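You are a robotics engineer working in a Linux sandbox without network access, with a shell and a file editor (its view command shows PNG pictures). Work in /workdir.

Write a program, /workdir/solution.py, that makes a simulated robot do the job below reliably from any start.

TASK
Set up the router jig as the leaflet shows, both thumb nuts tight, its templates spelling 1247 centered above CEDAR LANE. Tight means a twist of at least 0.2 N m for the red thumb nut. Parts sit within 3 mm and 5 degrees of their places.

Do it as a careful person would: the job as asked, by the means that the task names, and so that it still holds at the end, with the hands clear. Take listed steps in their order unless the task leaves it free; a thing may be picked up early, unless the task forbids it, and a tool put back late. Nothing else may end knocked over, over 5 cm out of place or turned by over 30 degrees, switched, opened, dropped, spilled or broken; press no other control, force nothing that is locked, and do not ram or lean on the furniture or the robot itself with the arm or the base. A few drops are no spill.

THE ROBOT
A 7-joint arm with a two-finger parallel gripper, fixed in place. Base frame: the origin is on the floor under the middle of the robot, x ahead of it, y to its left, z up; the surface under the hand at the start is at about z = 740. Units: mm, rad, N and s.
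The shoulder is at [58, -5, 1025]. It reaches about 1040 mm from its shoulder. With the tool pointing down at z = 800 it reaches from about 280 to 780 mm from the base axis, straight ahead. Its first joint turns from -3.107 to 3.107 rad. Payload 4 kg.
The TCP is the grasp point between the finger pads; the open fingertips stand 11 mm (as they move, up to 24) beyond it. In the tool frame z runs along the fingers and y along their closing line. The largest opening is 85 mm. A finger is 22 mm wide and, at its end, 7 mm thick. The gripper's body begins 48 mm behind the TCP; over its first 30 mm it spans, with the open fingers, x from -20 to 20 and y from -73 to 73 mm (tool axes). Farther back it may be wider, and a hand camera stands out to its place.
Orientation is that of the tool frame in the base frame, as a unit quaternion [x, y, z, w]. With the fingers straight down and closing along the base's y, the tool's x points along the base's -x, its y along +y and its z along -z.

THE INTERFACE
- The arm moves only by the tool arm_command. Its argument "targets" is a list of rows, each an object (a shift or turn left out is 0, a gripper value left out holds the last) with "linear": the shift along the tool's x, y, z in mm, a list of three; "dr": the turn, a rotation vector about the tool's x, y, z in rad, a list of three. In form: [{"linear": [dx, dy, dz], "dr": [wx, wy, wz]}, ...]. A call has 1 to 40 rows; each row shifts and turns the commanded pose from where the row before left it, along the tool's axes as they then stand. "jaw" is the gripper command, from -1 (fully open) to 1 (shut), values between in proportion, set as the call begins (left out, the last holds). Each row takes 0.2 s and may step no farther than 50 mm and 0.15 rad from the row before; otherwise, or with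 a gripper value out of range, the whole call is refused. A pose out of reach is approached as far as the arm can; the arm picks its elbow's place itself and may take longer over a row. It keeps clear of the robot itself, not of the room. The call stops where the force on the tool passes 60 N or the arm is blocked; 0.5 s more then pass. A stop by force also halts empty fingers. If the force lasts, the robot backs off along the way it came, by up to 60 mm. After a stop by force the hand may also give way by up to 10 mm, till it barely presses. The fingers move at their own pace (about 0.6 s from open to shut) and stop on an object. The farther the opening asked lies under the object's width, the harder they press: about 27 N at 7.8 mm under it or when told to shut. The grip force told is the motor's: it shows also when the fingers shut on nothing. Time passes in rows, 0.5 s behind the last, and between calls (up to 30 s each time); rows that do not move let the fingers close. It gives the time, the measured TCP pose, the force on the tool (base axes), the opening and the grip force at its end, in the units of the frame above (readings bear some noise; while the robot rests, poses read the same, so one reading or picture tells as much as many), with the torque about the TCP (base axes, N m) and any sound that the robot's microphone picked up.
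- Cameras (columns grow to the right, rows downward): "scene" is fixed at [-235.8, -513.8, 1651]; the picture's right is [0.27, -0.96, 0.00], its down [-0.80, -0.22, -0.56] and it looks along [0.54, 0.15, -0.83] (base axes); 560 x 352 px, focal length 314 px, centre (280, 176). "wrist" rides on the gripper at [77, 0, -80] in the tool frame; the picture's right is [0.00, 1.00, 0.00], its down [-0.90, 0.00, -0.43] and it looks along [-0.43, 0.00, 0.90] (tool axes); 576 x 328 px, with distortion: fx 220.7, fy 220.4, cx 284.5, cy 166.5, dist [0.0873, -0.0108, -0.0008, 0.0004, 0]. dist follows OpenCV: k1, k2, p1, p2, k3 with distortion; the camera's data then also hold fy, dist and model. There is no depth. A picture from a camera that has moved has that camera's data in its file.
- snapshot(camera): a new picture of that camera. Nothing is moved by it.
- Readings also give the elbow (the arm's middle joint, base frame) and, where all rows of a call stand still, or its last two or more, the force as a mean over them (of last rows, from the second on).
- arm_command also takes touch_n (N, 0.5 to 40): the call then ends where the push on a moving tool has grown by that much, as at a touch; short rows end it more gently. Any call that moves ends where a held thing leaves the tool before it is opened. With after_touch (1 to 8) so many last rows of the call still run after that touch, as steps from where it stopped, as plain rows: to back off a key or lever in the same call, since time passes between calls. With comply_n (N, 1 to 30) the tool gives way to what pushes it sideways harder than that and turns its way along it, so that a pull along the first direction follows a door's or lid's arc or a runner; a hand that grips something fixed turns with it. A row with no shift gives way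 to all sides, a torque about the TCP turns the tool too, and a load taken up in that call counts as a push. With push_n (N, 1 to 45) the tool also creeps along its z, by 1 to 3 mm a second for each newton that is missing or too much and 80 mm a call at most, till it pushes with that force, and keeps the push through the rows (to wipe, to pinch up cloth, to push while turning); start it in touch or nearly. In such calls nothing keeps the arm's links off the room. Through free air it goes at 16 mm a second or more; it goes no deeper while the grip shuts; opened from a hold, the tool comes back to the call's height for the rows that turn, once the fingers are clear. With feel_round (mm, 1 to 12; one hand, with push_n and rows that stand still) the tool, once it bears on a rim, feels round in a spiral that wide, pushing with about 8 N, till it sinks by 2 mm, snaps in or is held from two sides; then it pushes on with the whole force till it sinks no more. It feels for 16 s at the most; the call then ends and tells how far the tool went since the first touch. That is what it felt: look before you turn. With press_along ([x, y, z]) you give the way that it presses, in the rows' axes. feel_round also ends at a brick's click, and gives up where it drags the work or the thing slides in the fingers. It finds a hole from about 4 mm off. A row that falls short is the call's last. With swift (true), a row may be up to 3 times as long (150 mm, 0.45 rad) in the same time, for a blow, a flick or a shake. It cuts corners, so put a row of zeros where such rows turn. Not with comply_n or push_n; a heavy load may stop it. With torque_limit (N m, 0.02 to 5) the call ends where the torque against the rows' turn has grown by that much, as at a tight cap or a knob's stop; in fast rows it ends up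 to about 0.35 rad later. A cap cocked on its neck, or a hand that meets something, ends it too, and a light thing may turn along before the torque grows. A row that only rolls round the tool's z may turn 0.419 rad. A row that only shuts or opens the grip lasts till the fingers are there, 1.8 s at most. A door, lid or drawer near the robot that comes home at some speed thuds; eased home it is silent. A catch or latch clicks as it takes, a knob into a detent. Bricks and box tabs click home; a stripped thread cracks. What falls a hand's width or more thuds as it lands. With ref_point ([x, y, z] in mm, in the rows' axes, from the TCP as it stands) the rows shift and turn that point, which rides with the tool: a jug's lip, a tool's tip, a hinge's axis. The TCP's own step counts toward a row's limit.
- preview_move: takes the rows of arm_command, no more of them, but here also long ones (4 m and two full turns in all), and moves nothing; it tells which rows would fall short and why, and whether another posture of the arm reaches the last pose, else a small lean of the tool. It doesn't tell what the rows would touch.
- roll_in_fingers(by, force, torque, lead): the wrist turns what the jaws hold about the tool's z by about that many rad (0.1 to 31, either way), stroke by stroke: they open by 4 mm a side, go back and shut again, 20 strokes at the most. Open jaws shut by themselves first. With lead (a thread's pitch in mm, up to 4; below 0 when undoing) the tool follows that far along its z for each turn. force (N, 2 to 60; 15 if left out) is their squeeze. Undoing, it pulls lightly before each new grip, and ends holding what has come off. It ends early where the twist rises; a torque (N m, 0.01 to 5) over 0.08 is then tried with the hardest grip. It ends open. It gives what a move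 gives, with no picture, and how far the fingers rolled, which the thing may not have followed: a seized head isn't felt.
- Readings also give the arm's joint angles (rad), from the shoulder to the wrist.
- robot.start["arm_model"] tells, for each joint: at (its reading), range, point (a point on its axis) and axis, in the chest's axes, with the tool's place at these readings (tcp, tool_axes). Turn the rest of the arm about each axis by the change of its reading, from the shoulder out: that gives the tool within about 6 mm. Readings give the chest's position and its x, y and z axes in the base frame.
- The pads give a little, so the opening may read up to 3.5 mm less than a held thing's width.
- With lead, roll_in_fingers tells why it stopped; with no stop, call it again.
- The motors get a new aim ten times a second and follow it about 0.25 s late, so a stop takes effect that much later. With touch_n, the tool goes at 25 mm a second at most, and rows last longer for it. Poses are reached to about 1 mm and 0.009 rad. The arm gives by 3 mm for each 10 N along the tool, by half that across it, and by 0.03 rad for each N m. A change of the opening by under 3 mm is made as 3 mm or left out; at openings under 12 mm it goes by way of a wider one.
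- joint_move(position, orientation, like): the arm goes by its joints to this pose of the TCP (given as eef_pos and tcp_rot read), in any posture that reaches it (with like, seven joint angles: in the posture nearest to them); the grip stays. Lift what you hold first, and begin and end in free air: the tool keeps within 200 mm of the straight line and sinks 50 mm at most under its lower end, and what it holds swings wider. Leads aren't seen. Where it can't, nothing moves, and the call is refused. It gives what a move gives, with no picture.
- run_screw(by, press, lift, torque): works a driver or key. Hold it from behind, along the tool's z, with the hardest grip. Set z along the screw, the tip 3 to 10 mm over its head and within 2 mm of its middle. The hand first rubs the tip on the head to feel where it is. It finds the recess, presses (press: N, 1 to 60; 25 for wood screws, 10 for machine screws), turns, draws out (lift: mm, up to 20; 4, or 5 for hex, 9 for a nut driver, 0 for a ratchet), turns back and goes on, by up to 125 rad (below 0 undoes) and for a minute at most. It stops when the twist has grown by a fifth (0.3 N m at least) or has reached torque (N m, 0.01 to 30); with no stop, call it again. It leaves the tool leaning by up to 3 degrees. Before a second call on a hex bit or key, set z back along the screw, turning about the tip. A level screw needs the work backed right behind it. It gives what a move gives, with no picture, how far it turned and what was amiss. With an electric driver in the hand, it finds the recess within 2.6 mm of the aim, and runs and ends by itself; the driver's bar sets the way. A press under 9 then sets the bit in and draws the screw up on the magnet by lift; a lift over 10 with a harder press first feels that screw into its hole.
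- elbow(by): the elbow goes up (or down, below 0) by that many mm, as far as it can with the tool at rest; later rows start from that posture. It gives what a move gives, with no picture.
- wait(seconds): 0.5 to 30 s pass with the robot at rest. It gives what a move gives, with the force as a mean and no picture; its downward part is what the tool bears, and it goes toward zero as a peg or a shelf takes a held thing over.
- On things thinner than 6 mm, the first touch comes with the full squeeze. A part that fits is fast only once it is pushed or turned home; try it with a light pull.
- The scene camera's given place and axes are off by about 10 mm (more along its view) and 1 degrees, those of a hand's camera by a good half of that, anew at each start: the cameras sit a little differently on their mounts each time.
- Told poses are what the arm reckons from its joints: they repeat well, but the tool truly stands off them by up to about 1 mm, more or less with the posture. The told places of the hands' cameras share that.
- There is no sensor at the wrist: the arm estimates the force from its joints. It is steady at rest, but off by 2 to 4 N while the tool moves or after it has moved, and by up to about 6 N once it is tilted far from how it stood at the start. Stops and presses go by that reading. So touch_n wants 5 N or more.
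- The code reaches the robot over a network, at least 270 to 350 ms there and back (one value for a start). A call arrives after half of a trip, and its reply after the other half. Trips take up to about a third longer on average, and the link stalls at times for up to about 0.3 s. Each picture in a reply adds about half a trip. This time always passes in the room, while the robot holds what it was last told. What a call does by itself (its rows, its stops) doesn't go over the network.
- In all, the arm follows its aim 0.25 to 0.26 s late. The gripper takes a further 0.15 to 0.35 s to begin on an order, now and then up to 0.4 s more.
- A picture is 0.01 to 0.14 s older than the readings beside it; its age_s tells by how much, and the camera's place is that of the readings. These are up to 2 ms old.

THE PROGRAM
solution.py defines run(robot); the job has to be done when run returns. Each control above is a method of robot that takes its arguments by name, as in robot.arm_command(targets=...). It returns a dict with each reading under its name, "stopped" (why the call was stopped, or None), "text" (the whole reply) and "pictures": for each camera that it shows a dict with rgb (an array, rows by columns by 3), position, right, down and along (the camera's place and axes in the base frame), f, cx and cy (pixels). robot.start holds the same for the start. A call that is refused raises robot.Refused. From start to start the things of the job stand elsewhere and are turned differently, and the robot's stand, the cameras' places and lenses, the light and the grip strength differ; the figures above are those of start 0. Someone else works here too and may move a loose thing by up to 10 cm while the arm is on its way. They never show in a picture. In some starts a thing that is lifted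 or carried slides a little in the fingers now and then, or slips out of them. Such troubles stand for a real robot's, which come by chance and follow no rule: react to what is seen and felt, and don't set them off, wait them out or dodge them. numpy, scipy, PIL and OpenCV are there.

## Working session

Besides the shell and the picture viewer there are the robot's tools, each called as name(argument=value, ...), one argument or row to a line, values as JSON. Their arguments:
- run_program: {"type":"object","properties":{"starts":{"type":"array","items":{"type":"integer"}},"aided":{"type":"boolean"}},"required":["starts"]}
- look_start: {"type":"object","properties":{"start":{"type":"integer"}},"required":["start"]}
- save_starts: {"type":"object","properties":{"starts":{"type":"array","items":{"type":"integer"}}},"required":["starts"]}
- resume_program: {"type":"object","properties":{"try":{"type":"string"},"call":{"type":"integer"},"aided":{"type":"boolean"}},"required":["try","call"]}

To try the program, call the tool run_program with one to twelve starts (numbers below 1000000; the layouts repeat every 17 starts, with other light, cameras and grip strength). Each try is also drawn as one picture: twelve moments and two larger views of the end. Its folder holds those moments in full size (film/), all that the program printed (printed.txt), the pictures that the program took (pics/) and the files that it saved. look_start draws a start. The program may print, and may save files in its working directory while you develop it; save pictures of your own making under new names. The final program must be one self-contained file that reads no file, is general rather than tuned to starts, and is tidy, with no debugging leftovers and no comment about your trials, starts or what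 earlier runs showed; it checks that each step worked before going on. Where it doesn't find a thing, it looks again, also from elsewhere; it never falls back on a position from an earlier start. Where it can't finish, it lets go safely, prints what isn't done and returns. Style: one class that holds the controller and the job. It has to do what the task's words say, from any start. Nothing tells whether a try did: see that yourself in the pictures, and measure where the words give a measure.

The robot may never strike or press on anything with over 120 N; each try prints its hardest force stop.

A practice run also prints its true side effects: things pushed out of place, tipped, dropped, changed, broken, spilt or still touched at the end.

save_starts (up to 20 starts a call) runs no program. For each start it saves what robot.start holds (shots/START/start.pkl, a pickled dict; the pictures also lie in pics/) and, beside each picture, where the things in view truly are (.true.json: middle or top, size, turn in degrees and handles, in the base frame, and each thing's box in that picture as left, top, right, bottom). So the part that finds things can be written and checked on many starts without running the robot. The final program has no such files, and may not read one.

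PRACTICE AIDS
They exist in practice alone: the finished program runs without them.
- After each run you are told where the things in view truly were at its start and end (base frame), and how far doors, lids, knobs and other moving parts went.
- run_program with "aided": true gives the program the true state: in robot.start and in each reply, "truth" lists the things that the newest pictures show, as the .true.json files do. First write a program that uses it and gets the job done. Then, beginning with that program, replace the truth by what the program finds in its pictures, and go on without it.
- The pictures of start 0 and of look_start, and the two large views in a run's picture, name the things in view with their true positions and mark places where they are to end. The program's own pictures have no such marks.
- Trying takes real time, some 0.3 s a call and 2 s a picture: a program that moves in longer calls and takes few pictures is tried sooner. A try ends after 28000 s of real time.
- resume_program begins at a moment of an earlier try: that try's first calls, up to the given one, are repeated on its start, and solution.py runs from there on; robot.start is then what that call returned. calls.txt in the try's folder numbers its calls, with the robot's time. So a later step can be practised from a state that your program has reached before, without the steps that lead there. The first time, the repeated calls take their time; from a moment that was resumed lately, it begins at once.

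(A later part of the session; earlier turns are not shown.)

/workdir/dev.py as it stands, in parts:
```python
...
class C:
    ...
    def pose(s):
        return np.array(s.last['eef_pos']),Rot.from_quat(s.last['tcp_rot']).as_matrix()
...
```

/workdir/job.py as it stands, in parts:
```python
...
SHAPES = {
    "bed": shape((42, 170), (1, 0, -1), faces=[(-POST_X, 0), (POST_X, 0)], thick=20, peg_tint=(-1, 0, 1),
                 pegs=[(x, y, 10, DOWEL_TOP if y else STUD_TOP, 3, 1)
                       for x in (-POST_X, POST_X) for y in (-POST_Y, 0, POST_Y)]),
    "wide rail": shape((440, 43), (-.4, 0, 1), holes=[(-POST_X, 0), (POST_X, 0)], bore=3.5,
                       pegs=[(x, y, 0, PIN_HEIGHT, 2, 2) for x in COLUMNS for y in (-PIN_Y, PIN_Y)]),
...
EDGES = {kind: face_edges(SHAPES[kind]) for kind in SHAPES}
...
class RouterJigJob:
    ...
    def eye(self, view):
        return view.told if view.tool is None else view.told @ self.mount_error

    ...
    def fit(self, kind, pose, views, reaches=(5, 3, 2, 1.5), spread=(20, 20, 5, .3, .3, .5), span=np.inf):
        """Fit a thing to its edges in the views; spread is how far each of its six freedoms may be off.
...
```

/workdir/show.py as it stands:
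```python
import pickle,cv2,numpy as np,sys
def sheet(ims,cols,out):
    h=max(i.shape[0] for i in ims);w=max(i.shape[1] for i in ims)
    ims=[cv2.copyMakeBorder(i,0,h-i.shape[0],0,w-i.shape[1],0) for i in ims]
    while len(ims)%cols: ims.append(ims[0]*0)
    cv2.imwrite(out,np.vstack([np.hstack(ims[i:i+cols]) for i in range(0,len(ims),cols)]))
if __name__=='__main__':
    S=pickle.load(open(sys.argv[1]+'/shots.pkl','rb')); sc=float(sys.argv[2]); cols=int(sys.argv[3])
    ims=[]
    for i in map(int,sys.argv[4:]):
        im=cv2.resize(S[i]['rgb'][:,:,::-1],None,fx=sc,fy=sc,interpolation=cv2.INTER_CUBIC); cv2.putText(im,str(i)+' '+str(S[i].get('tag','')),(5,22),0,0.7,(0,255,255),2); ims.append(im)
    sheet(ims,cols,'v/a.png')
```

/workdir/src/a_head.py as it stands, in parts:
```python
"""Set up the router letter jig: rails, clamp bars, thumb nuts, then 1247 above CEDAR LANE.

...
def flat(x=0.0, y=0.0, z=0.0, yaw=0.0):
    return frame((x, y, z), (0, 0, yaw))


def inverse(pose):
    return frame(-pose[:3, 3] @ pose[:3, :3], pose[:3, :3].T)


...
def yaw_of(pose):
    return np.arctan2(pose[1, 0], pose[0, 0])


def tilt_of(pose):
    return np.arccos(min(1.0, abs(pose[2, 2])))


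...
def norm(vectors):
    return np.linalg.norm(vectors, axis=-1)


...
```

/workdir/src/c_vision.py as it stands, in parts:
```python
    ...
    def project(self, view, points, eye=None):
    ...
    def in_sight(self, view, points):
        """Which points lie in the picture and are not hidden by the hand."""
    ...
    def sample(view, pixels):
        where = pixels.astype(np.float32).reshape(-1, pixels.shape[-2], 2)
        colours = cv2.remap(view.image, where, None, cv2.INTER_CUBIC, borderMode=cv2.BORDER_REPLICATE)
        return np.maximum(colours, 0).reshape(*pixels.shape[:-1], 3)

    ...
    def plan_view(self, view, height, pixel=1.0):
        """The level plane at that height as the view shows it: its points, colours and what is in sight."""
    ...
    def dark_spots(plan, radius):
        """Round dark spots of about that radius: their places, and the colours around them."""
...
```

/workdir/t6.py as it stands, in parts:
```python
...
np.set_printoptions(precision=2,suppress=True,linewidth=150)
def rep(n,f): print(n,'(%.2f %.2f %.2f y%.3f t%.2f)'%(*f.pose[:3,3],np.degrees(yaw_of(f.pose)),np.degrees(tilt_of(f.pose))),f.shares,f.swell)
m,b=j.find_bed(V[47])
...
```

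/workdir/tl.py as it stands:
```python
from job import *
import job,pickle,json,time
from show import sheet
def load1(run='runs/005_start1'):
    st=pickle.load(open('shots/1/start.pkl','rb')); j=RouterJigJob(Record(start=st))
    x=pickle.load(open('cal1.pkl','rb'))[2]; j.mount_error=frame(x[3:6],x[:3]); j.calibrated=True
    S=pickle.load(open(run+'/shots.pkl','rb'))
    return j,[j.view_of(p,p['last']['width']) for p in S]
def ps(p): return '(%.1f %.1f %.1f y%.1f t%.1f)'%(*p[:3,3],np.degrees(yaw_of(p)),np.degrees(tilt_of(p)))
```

```bash
cd /workdir; cat > t7.py <<'E'
from tl import *
j,V=load1()
np.set_printoptions(precision=2,suppress=True,linewidth=150)
def rep(n,f): print(n,'(%.2f %.2f %.2f y%.3f t%.2f)'%(*f.pose[:3,3],np.degrees(yaw_of(f.pose)),np.degrees(tilt_of(f.pose))),f.shares,f.swell,(f.weight.sum()).round(0))
b=flat(482.97,78.46,778.7,np.radians(-89.962))
E0=job.EDGES['bed'].copy(); P0=SHAPES['bed'].pegs.copy()
job.EDGES['bed']=E0[:0]
for sx in (-1,1):
  for y in (-60,0,60):
    SHAPES['bed'].pegs=P0[(P0[:,0]*sx>0)&(P0[:,1]==y)]
    f=j.fit('bed',b,V[30:47],(3,2,1.5,1.5),(20,20,2,1e-5,1e-5,1e-5)); print(sx,y,(inverse(b)@f.pose)[:3,3],f.swell)
for R in (11,12,13):
  for H in (12,14,16):
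    for rd in (1,2):
        SHAPES['thumb nut'].pegs=np.array([[0,0,-H,0,R,rd]],float)
        rep((R,H,rd),j.fit('thumb nut',flat(450,-349,748.7+H),V[0:15],(5,3,2,1.5,1.5),(20,20,10,.1,.1,.01)))
ims=[]
for i in (47,48):
    pl=j.plan_view(V[i],766); sp,co=j.dark_spots(pl,3.5); im=pl.image[:,:,::-1].copy(); im[~pl.seen]*=0.4
    for s in sp: cv2.circle(im,tuple(np.int32(s[:2]-pl.points[0,0,:2])),6,(0,0,255),1)
    ims.append(np.uint8(np.clip(im,0,255)))
sheet(ims,2,'v/a.png')
E
python t7.py
```

```text
-1 -60 [-0.21  0.49  0.3 ] [ 0.    0.   -0.45]
-1 0 [-0.22  0.07 -0.31] [ 0.    0.   -0.21]
-1 60 [-0.32 -0.42 -0.08] [ 0.    0.   -0.28]
1 -60 [ 0.34  0.53 -0.12] [ 0.    0.   -0.37]
1 0 [ 0.01 -0.02 -0.77] [ 0.    0.   -0.12]
1 60 [ 0.05 -0.29  0.03] [ 0.    0.   -0.27]
(11, 12, 1) (451.39 -349.78 764.28 y0.060 t3.96) [0.   0.98 0.7 ] [ 0.   -0.01  0.98] 3723.0
(11, 12, 2) (451.38 -349.77 764.31 y0.096 t5.22) [0.   0.98 0.67] [0.   0.01 1.11] 3607.0
(11, 14, 1) (451.39 -349.78 764.23 y0.138 t5.61) [0.   0.98 0.62] [0.   0.   0.93] 3511.0
(11, 14, 2) (451.38 -349.78 764.25 y0.224 t7.15) [0.   0.97 0.6 ] [0.   0.02 1.04] 3474.0
(11, 16, 1) (451.39 -349.78 764.18 y0.228 t7.05) [0.   0.98 0.57] [0.   0.01 0.89] 3388.0
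(11, 16, 2) (451.38 -349.78 764.21 y0.371 t8.93) [0.   0.97 0.57] [0.   0.02 0.99] 3359.0
(12, 12, 1) (451.41 -349.77 764.24 y0.018 t1.99) [0.   0.98 0.75] [ 0.   -0.02  0.06] 3912.0
(12, 12, 2) (451.39 -349.76 764.31 y0.056 t3.69) [0.   0.98 0.75] [ 0.   -0.01  0.22] 3890.0
(12, 14, 1) (451.41 -349.77 764.17 y0.028 t2.65) [0.   0.98 0.66] [ 0.   -0.02  0.08] 3745.0
(12, 14, 2) (451.39 -349.76 764.24 y0.073 t4.21) [0.   0.98 0.67] [ 0.   -0.    0.24] 3775.0
(12, 16, 1) (451.41 -349.77 764.13 y0.031 t2.90) [0.   0.98 0.65] [ 0.   -0.01  0.1 ] 3675.0
(12, 16, 2) (451.39 -349.76 764.20 y0.078 t4.49) [0.   0.98 0.65] [0.   0.   0.24] 3675.0
(13, 12, 1) (451.43 -349.77 764.15 y0.002 t0.76) [0.   0.98 0.75] [ 0.   -0.04 -0.86] 4012.0
(13, 12, 2) (451.41 -349.75 764.28 y0.001 t1.01) [0.   0.98 0.74] [ 0.   -0.03 -0.71] 4027.0
(13, 14, 1) (451.42 -349.77 764.10 y0.001 t0.76) [0.   0.98 0.66] [ 0.   -0.04 -0.81] 3899.0
(13, 14, 2) (451.41 -349.76 764.20 y0.001 t0.86) [0.   0.98 0.69] [ 0.   -0.03 -0.65] 3933.0
(13, 16, 1) (451.42 -349.78 764.08 y0.007 t1.29) [0.   0.97 0.67] [ 0.   -0.04 -0.76] 3852.0
(13, 16, 2) (451.41 -349.76 764.20 y0.000 t0.42) [0.   0.98 0.67] [ 0.   -0.03 -0.62] 3920.0
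```

View /workdir/v/a.png

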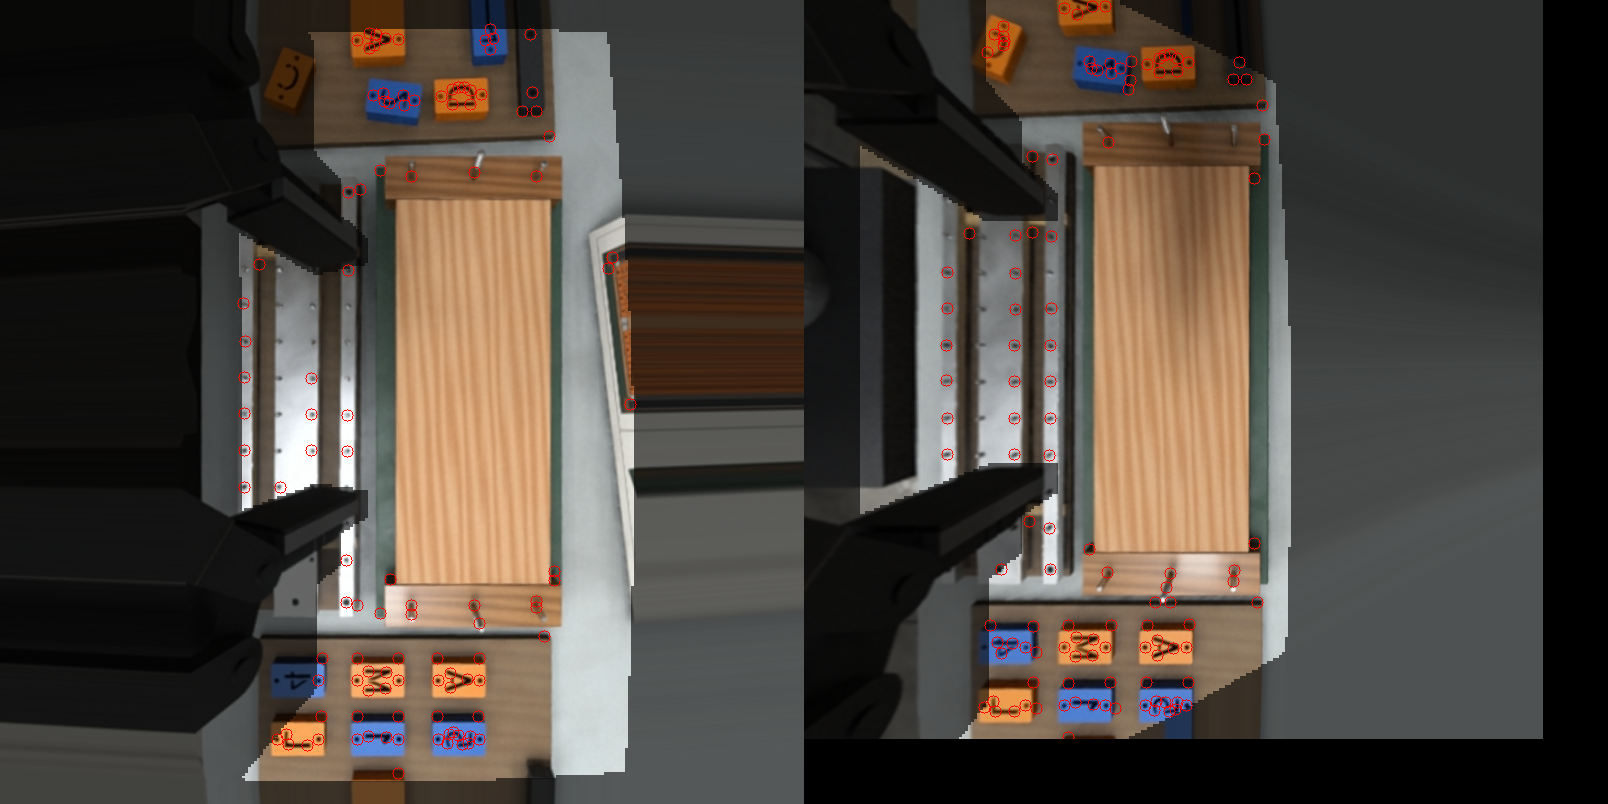

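```bash
cd /workdir; cat > t7.py <<'E'
from tl import *
j,V=load1()
ims=[]
out=[]
for c in ((451.4,-349.8,757),(499,526,757)):
  for i,v in enumerate(V):
    c=np.array(c,float); e=j.eye(v)[:3,3]; d=c-e; el=np.degrees(np.arcsin(-d[2]/norm(d)))
    if j.in_sight(v,c[None]).all() and norm(d)<260: out.append((el,i,c))
out.sort(key=lambda t:t[0])
for el,i,c in out[:9]+out[-3:]:
    v=V[i]; d=c-j.eye(v)[:3,3]; D=norm(d); d/=D; r=np.cross(d,(0,0,1.)); r/=norm(r); u=np.cross(r,d)
    s=(np.arange(400)-199.5)/10; pts=c+s[None,:,None]*r-s[:,None,None]*u
    im=np.uint8(255*(np.clip(j.sample(v,j.project(v,pts)),0,255)/255)**.7)[:,:,::-1].copy()
    for a in range(0,400,50):
        for b in range(0,400,50): im[a,b]=(0,255,0)
    cv2.putText(im,'%d el%.0f d%.0f'%(i,el,D),(5,22),0,0.7,(0,255,255),2); ims.append(im)
sheet(ims,4,'v/a.png')
E
python t7.py
```

```text
(no output)
```

View /workdir/v/a.png

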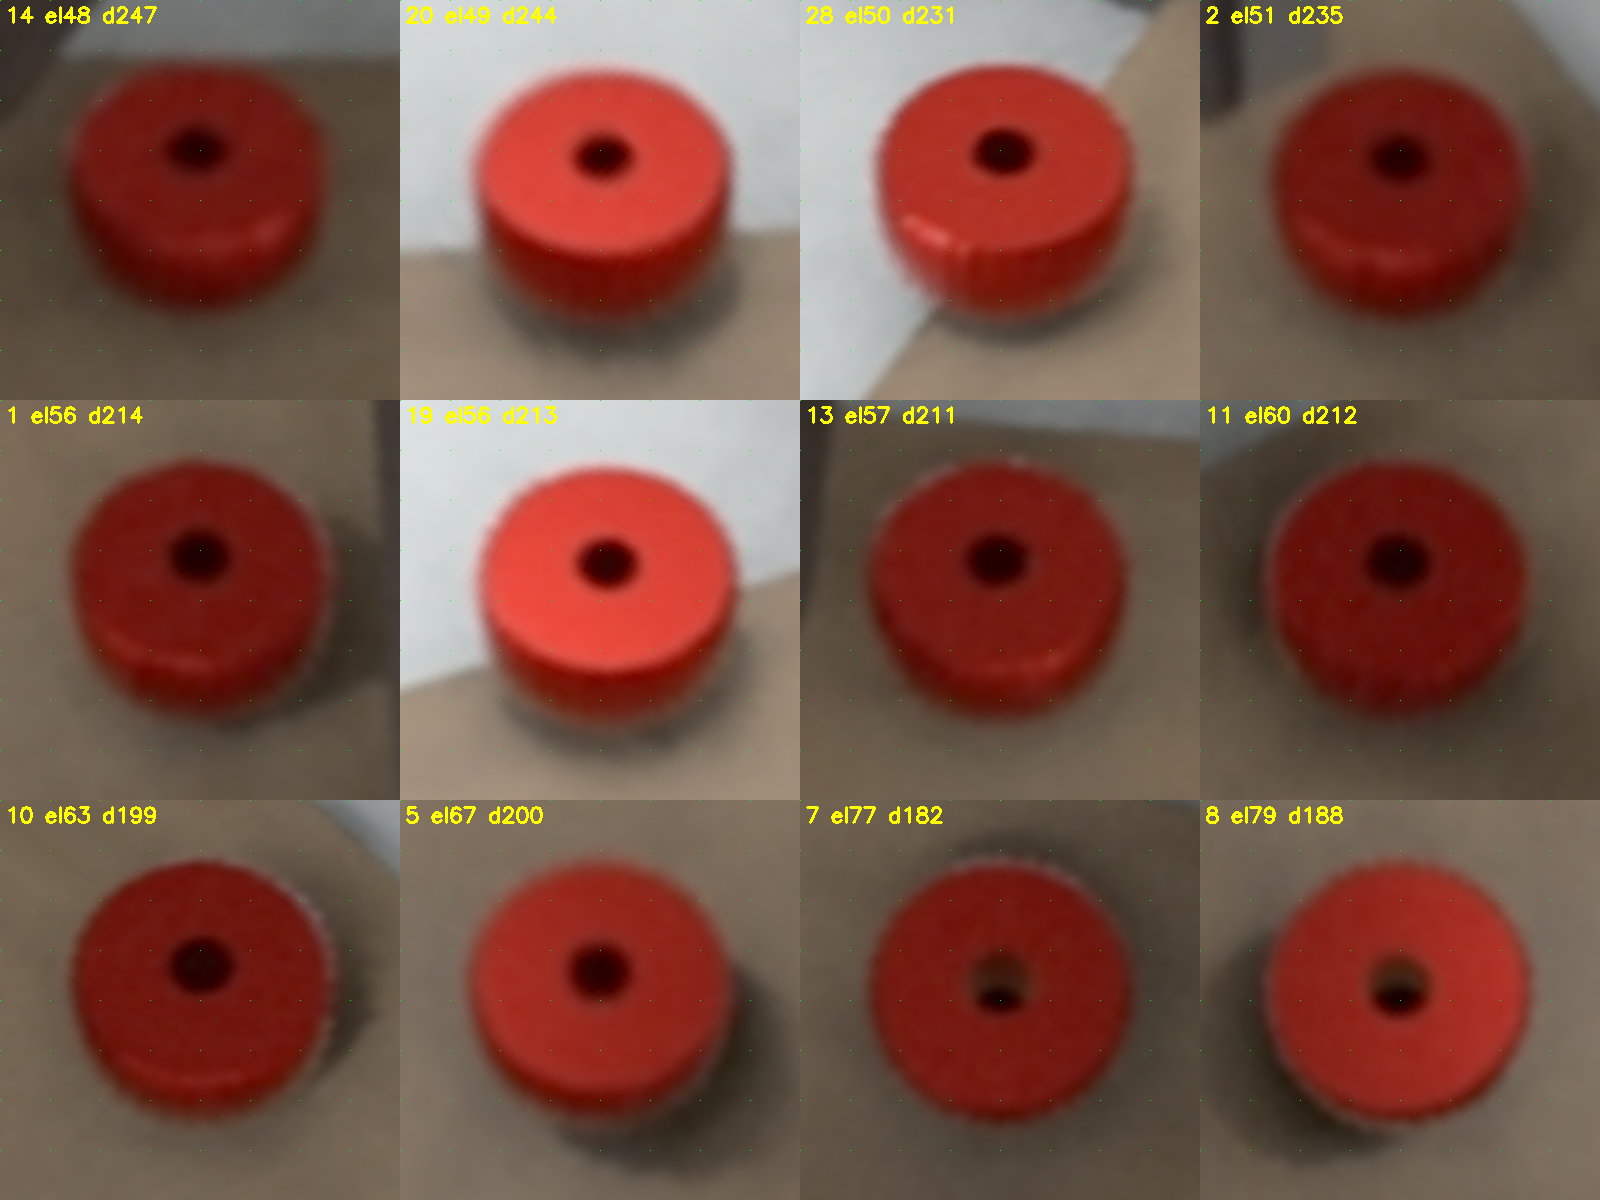

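```bash
cd /workdir; python - <<'E'
import pickle,json,numpy as np
st=pickle.load(open('shots/0/start.pkl','rb'))
print({k:(v if k not in('pictures','text') else '..') for k,v in st.items()})
print({k:(v if k!='rgb' else '..') for k,v in st['pictures']['wrist'].items()})
S=pickle.load(open('runs/005_start1/shots.pkl','rb')); print(S[3]['last'])
zs=set()
for i in range(37):
    for t in json.load(open(f'shots/{i}/pics/000_scene.true.json'))['things']:
        if 'bed' in t['name']: zs.add((*t['foot_top_z'],*t['size']))
print(zs)
print([ (i,np.round(pickle.load(open(f'shots/{i}/start.pkl','rb'))['eef_pos']).tolist()) for i in range(0,37,3)])
E
head -12 runs/008_start1/calls.txt | cut -c1-200; ls runs/008_start1; cat solution.py
```

```text
{'stopped': None, 'text': '..', 'time_s': 0.0, 'eef_pos': [460.6, -288.2, 1027.8], 'tcp_rot': [0.002, 1.0, -0.001, 0.001], 'contact_force': [0.0, 0.0, 0.0], 'torque': [0.0, 0.0, 0.0], 'width': 85.0, 'finger_force': 0.1, 'joint angles': [-0.328, 0.475, 0.485, 1.337, -0.218, 1.381, -2.335], 'elbow': [243.0, -69.0, 1398.0], 'chest position': [0.1, 0.1, 1024.7], 'chest axes': [[1.0, -0.0002, 0.0], [0.0002, 1.0, 0.0], [0.0, 0.0, 1.0]], 'pictures': '..', 'arm_model': {'at': [-0.32847, 0.47525, 0.4859, 1.33657, -0.21886, 1.38056, -2.3349], 'range': [[-3.05433, 3.05433], [-2.19911, 2.19911], [-3.05433, 3.05433], [0.03491, 2.53073], [-3.05433, 3.05433], [-2.04204, 2.04204], [-3.05433, 3.05433]], 'point': [[60.0, 0.0, -128.4], [58.3, -5.1, 0.0], [147.3, -42.2, 187.1], [242.8, -68.8, 372.8], [388.4, -212.5, 332.4], [460.3, -287.6, 312.6], [460.6, -287.8, 145.1]], 'axis': [[0.0, 0.0, 1.0], [0.3226, 0.9465, 0.0], [-0.4331, 0.1476, -0.8892], [0.6783, 0.703, -0.2137], [-0.6779, 0.7109, 0.1872], [0.7237, 0.6901, -0.0004], [-0.0011, 0.0017, 1.0]], 'slides':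 [False, False, False, False, False, False, False], 'tcp': [460.8, -288.1, 3.1], 'tool_axes': [[-1.0, 0.0025, -0.0011], [0.0025, 1.0, -0.0017], [0.0011, -0.0017, -1.0]]}}
{'position': array([ 383.7, -287.7, 1108.3]), 'right': array([ 0.0016,  1.    , -0.0018]), 'down': array([ 9.023e-01, -6.000e-04,  4.311e-01]), 'along': array([ 0.4311, -0.0023, -0.9023]), 'f': 220.7, 'cx': 284.5, 'cy': 166.5, 'fy': 220.4, 'dist': array([ 0.0873, -0.0108, -0.0008,  0.0004,  0.    ]), 'model': 'radial', 'age_s': 0.095, 'rgb': '..'}
{'stopped': None, 'text': 'time_s: 11.4\neef_pos: [425.9, -240.5, 912.7]\ntcp_rot: [-0.488, 0.845, -0.109, -0.19]\ncontact_force: [0.0, -1.7, 0.4]\ntorque: [0.06, -0.18, -0.2]\nwidth: 85.3\nfinger_force: 0.0\njoint angles: [-0.281, 0.513, 0.007, 1.742, 0.494, 1.054, -2.089]\nelbow: [256.8, -62.9, 1391.0]\nchest position: [-0.2, -0.0, 1024.9]\nchest axes: [[1.0, 0.0, 0.0], [0.0, 1.0, 0.0], [0.0, 0.0, 1.0]]', 'time_s': 11.4, 'eef_pos': [425.9, -240.5, 912.7], 'tcp_rot': [-0.488, 0.845, -0.109, -0.19], 'contact_force': [0.0, -1.7, 0.4], 'torque': [0.06, -0.18, -0.2], 'width': 85.3, 'finger_force': 0.0, 'joint angles': [-0.281, 0.513, 0.007, 1.742, 0.494, 1.054, -2.089], 'elbow': [256.8, -62.9, 1391.0], 'chest position': [-0.2, -0.0, 1024.9], 'chest axes': [[1.0, 0.0, 0.0], [0.0, 1.0, 0.0], [0.0, 0.0, 1.0]], 'truth': [{'name': 'router jig bed', 'centre': [483.0, 78.0, 775.0], 'size': [460.0, 190.0, 71.0], 'yaw': -90.0, 'tilt': 0, 'foot_top_z': [740.0, 811.0]}, {'name': 'narrow pin rail', 'centre': [258.0, 82.0, 764.0], 'size': [440.0, 14.0, 17.0], 'yaw': -90.0, 'tilt': 0, 'foot_top_z': [756.0, 773.0]}, {'name': 'wide pin rail', 'centre': [309.0, 83.0, 764.0], 'size': [440.0, 43.0, 17.0], 'yaw': -90.0, 'tilt': 0, 'foot_top_z': [756.0, 773.0]}, {'name': 'narrow pin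 rail', 'centre': [360.0, 83.0, 764.0], 'size': [440.0, 14.0, 17.0], 'yaw': -90.0, 'tilt': 0, 'foot_top_z': [756.0, 773.0]}, {'name': 'clamp bar', 'centre': [554.0, 541.0, 752.0], 'size': [24.0, 150.0, 10.0], 'yaw': -177.0, 'tilt': 5, 'foot_top_z': [740.0, 764.0]}, {'name': 'clamp bar', 'centre': [546.0, -288.0, 753.0], 'size': [24.0, 150.0, 10.0], 'yaw': 178.0, 'tilt': 0, 'foot_top_z': [748.0, 758.0]}, {'name': 'number one template', 'centre': [390.0, 433.0, 753.0], 'size': [34.0, 54.0, 10.0], 'yaw': -90.0, 'tilt': 0, 'foot_top_z': [748.0, 758.0]}, {'name': 'number two template', 'centre': [406.0, -222.0, 753.0], 'size': [34.0, 54.0, 10.0], 'yaw': 97.0, 'tilt': 0, 'foot_top_z': [748.0, 758.0]}, {'name': 'number four template', 'centre': [308.0, 373.0, 753.0], 'size': [34.0, 54.0, 10.0], 'yaw': -90.0, 'tilt': 0, 'foot_top_z': [748.0, 758.0]}, {'name': 'number seven template', 'centre': [504.0, -293.0, 753.0], 'size': [34.0, 54.0, 10.0], 'yaw': -4.0, 'tilt': 0, 'foot_top_z': [748.0, 758.0]}, {'name': 'letter c template', 'centre': [299.0, -243.0, 753.0], 'size': [34.0, 54.0, 10.0], 'yaw': -158.0, 'tilt': 0, 'foot_top_z': [748.0, 758.0]}, {'name': 'letter e template', 'centre': [289.0, 537.0, 751.0], 'size': [34.0, 54.0, 10.0], 'yaw': -66.0, 'tilt': 13, 'foot_top_z': [740.0, 762.0]}, {'name': 'letter d template', 'centre': [475.0, -225.0, 753.0], 'size': [34.0, 54.0, 10.0], 'yaw': -92.0, 'tilt': 0, 'foot_top_z': [748.0, 758.0]}, {'name': 'letter a template', 'centre': [473.0, 373.0, 753.0], 'size': [34.0, 54.0, 10.0], 'yaw': -90.0, 'tilt': 0, 'foot_top_z': [748.0, 758.0]}, {'name': 'letter r template', 'centre': [381.0, -347.0, 753.0], 'size': [34.0, 54.0, 10.0], 'yaw': -57.0, 'tilt': 0, 'foot_top_z': [748.0, 758.0]}, {'name': 'letter l template', 'centre': [308.0, 433.0,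 753.0], 'size': [34.0, 54.0, 10.0], 'yaw': -90.0, 'tilt': 0, 'foot_top_z': [748.0, 758.0]}]}
{(740.0, 811.0, 460.0, 190.0, 71.0)}
[(0, [461.0, -288.0, 1028.0]), (3, [320.0, -330.0, 1054.0]), (6, [105.0, -448.0, 1010.0]), (9, [195.0, -417.0, 1083.0]), (12, [480.0, 187.0, 1033.0]), (15, [502.0, -209.0, 1013.0]), (18, [488.0, 241.0, 1074.0]), (21, [385.0, 166.0, 1016.0]), (24, [27.0, -470.0, 1009.0]), (27, [85.0, -366.0, 1098.0]), (30, [137.0, -447.0, 1009.0]), (33, [201.0, -414.0, 995.0]), (36, [173.0, -382.0, 1036.0])]
1 3.3 s joint_move
2 5.2 s wait
3 6.3 s arm_command
4 7.4 s arm_command
5 8.6 s arm_command
6 9.7 s arm_command
7 10.7 s arm_command
8 11.8 s arm_command
9 12.9 s arm_command
10 14.3 s arm_command
11 14.8 s snapshot
12 16.4 s arm_command
calls.txt
film
film.png
log.txt
pics
printed.txt
solution.py
import sys; sys.path.insert(0,'/workdir')
from dev import *
def run(robot):
    c=C(robot); out=open('log.txt','w')
    def P(*a): print(*a,file=out,flush=True)
    def cp():
        p=robot.snapshot(camera='wrist')['pictures']['wrist']; u,_,vt=np.linalg.svd(np.array([p['right'],p['down'],p['along']]).T); return p['position'],u@vt
    p=robot.start['pictures']['wrist']; u,_,vt=np.linalg.svd(np.array([p['right'],p['down'],p['along']]).T)
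    M=np.array(robot.start['arm_model']['tool_axes'])@(u@vt); P(M.round(4))
    a=np.radians(25.5); M=np.array([[0,1,0],[-np.cos(a),0,-np.sin(a)],[-np.sin(a),0,np.cos(a)]]).T; P(M.round(4))
    p0=np.array([483,78,880.]); R0=down(70)
    c.jm(p0,R0); c.last=robot.wait(seconds=1)
    T=[p0.copy(),R0]
    def cmd(t,wps,pic=False,**k):
        rows=[]
        for w in wps:
            p=p0+w[:3]; R=rot(w[3:])@R0
            rows.append({'linear':list(T[1].T@(p-T[0])),'dr':list(Rot.from_matrix(T[1].T@R).as_rotvec())}); T[:]=p,R
        r=c.last=robot.arm_command(targets=rows,**k); s=''
        if pic: p,R=cp(); s='rot %s'%((Rot.from_matrix(R@M.T@T[1].T).as_rotvec()*1000).round(1))
        P(t,'pos',(r['eef_pos']-p0).round(1),'err',(r['eef_pos']-T[0]).round(1),s)
    Z=np.zeros(6)
    for i in range(1,8): cmd('x',[Z+[0.3*i,0,0,0,0,0]])
    for s,a in ((4,0.03),(10,0.04),(20,0.08)):
        for i in range(6):
            w=np.array([s*1.4,0,s,a*1.4,0,a]); cmd('s%d'%s,[w,w,Z],True)
    for i in range(4):
        w=np.array([14,0,10,.056,0,.04]); cmd('tail',[w,w,Z,Z,Z],True)
    for i in range(1,7): cmd('dz',[Z+[0,0,-5*i,0,0,0]],i%2)
```

```bash
cd /workdir; cat > t7.py <<'E'
from tl import *
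j,V=load1()
np.set_printoptions(precision=2,suppress=True,linewidth=150)
def rep(n,f): print(n,'(%.2f %.2f %.2f y%.3f t%.2f)'%(*f.pose[:3,3],np.degrees(yaw_of(f.pose)),np.degrees(tilt_of(f.pose))),f.shares,f.swell,(f.weight.sum()).round(0))
for R in (12.5,13):
  for H in (8,9,10,11):
    for rd in (1,):
        SHAPES['thumb nut'].pegs=np.array([[0,0,-H,0,R,rd]],float)
        rep((R,H,rd),j.fit('thumb nut',flat(451,-349,764),V[0:15],(5,3,2,1.5,1.5),(20,20,10,.1,.1,.01)))
        rep((R,H,rd),j.fit('thumb nut',flat(501,528,764),V[15:30],(5,3,2,1.5,1.5),(20,20,10,.1,.1,.01)))
E
python t7.py
```

```text
(12.5, 8, 1) (451.42 -349.78 764.11 y0.005 t1.32) [0.   0.98 0.92] [ 0.   -0.05 -0.19] 4605.0
(12.5, 8, 1) (499.51 525.75 763.67 y-0.001 t0.67) [0.   0.99 0.85] [ 0.    0.07 -0.08] 3619.0
(12.5, 9, 1) (451.42 -349.78 764.15 y0.000 t0.74) [0.   0.98 0.93] [ 0.   -0.04 -0.27] 4517.0
(12.5, 9, 1) (499.50 525.75 763.69 y0.001 t0.43) [0.   0.99 0.86] [ 0.    0.08 -0.14] 3651.0
(12.5, 10, 1) (451.42 -349.77 764.20 y-0.000 t0.23) [0.   0.98 0.91] [ 0.   -0.04 -0.34] 4393.0
(12.5, 10, 1) (499.51 525.76 763.70 y-0.003 t0.86) [0.   1.   0.88] [ 0.    0.09 -0.26] 3597.0
(12.5, 11, 1) (451.41 -349.76 764.26 y0.001 t0.55) [0.   0.98 0.85] [ 0.   -0.03 -0.41] 4134.0
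(12.5, 11, 1) (499.52 525.76 763.75 y-0.018 t2.01) [0.   1.   0.83] [ 0.    0.11 -0.49] 3365.0
(13, 8, 1) (451.42 -349.79 764.06 y0.017 t2.12) [0.   0.97 0.92] [ 0.   -0.05 -0.71] 4556.0
(13, 8, 1) (499.51 525.76 763.66 y-0.003 t0.84) [0.   0.99 0.84] [ 0.    0.06 -0.55] 3623.0
(13, 9, 1) (451.42 -349.78 764.13 y0.009 t1.61) [0.   0.98 0.91] [ 0.   -0.05 -0.79] 4510.0
(13, 9, 1) (499.51 525.76 763.67 y-0.001 t0.54) [0.   0.99 0.85] [ 0.    0.07 -0.6 ] 3661.0
(13, 10, 1) (451.42 -349.77 764.18 y0.004 t1.03) [0.   0.98 0.87] [ 0.   -0.04 -0.85] 4342.0
(13, 10, 1) (499.51 525.76 763.71 y0.000 t0.37) [0.   1.   0.84] [ 0.    0.08 -0.72] 3619.0
(13, 11, 1) (451.41 -349.77 764.20 y0.002 t0.66) [0.   0.98 0.82] [ 0.   -0.04 -0.88] 4179.0
(13, 11, 1) (499.51 525.72 763.78 y-0.003 t0.76) [0.   1.   0.76] [ 0.    0.09 -0.82] 3339.0
```

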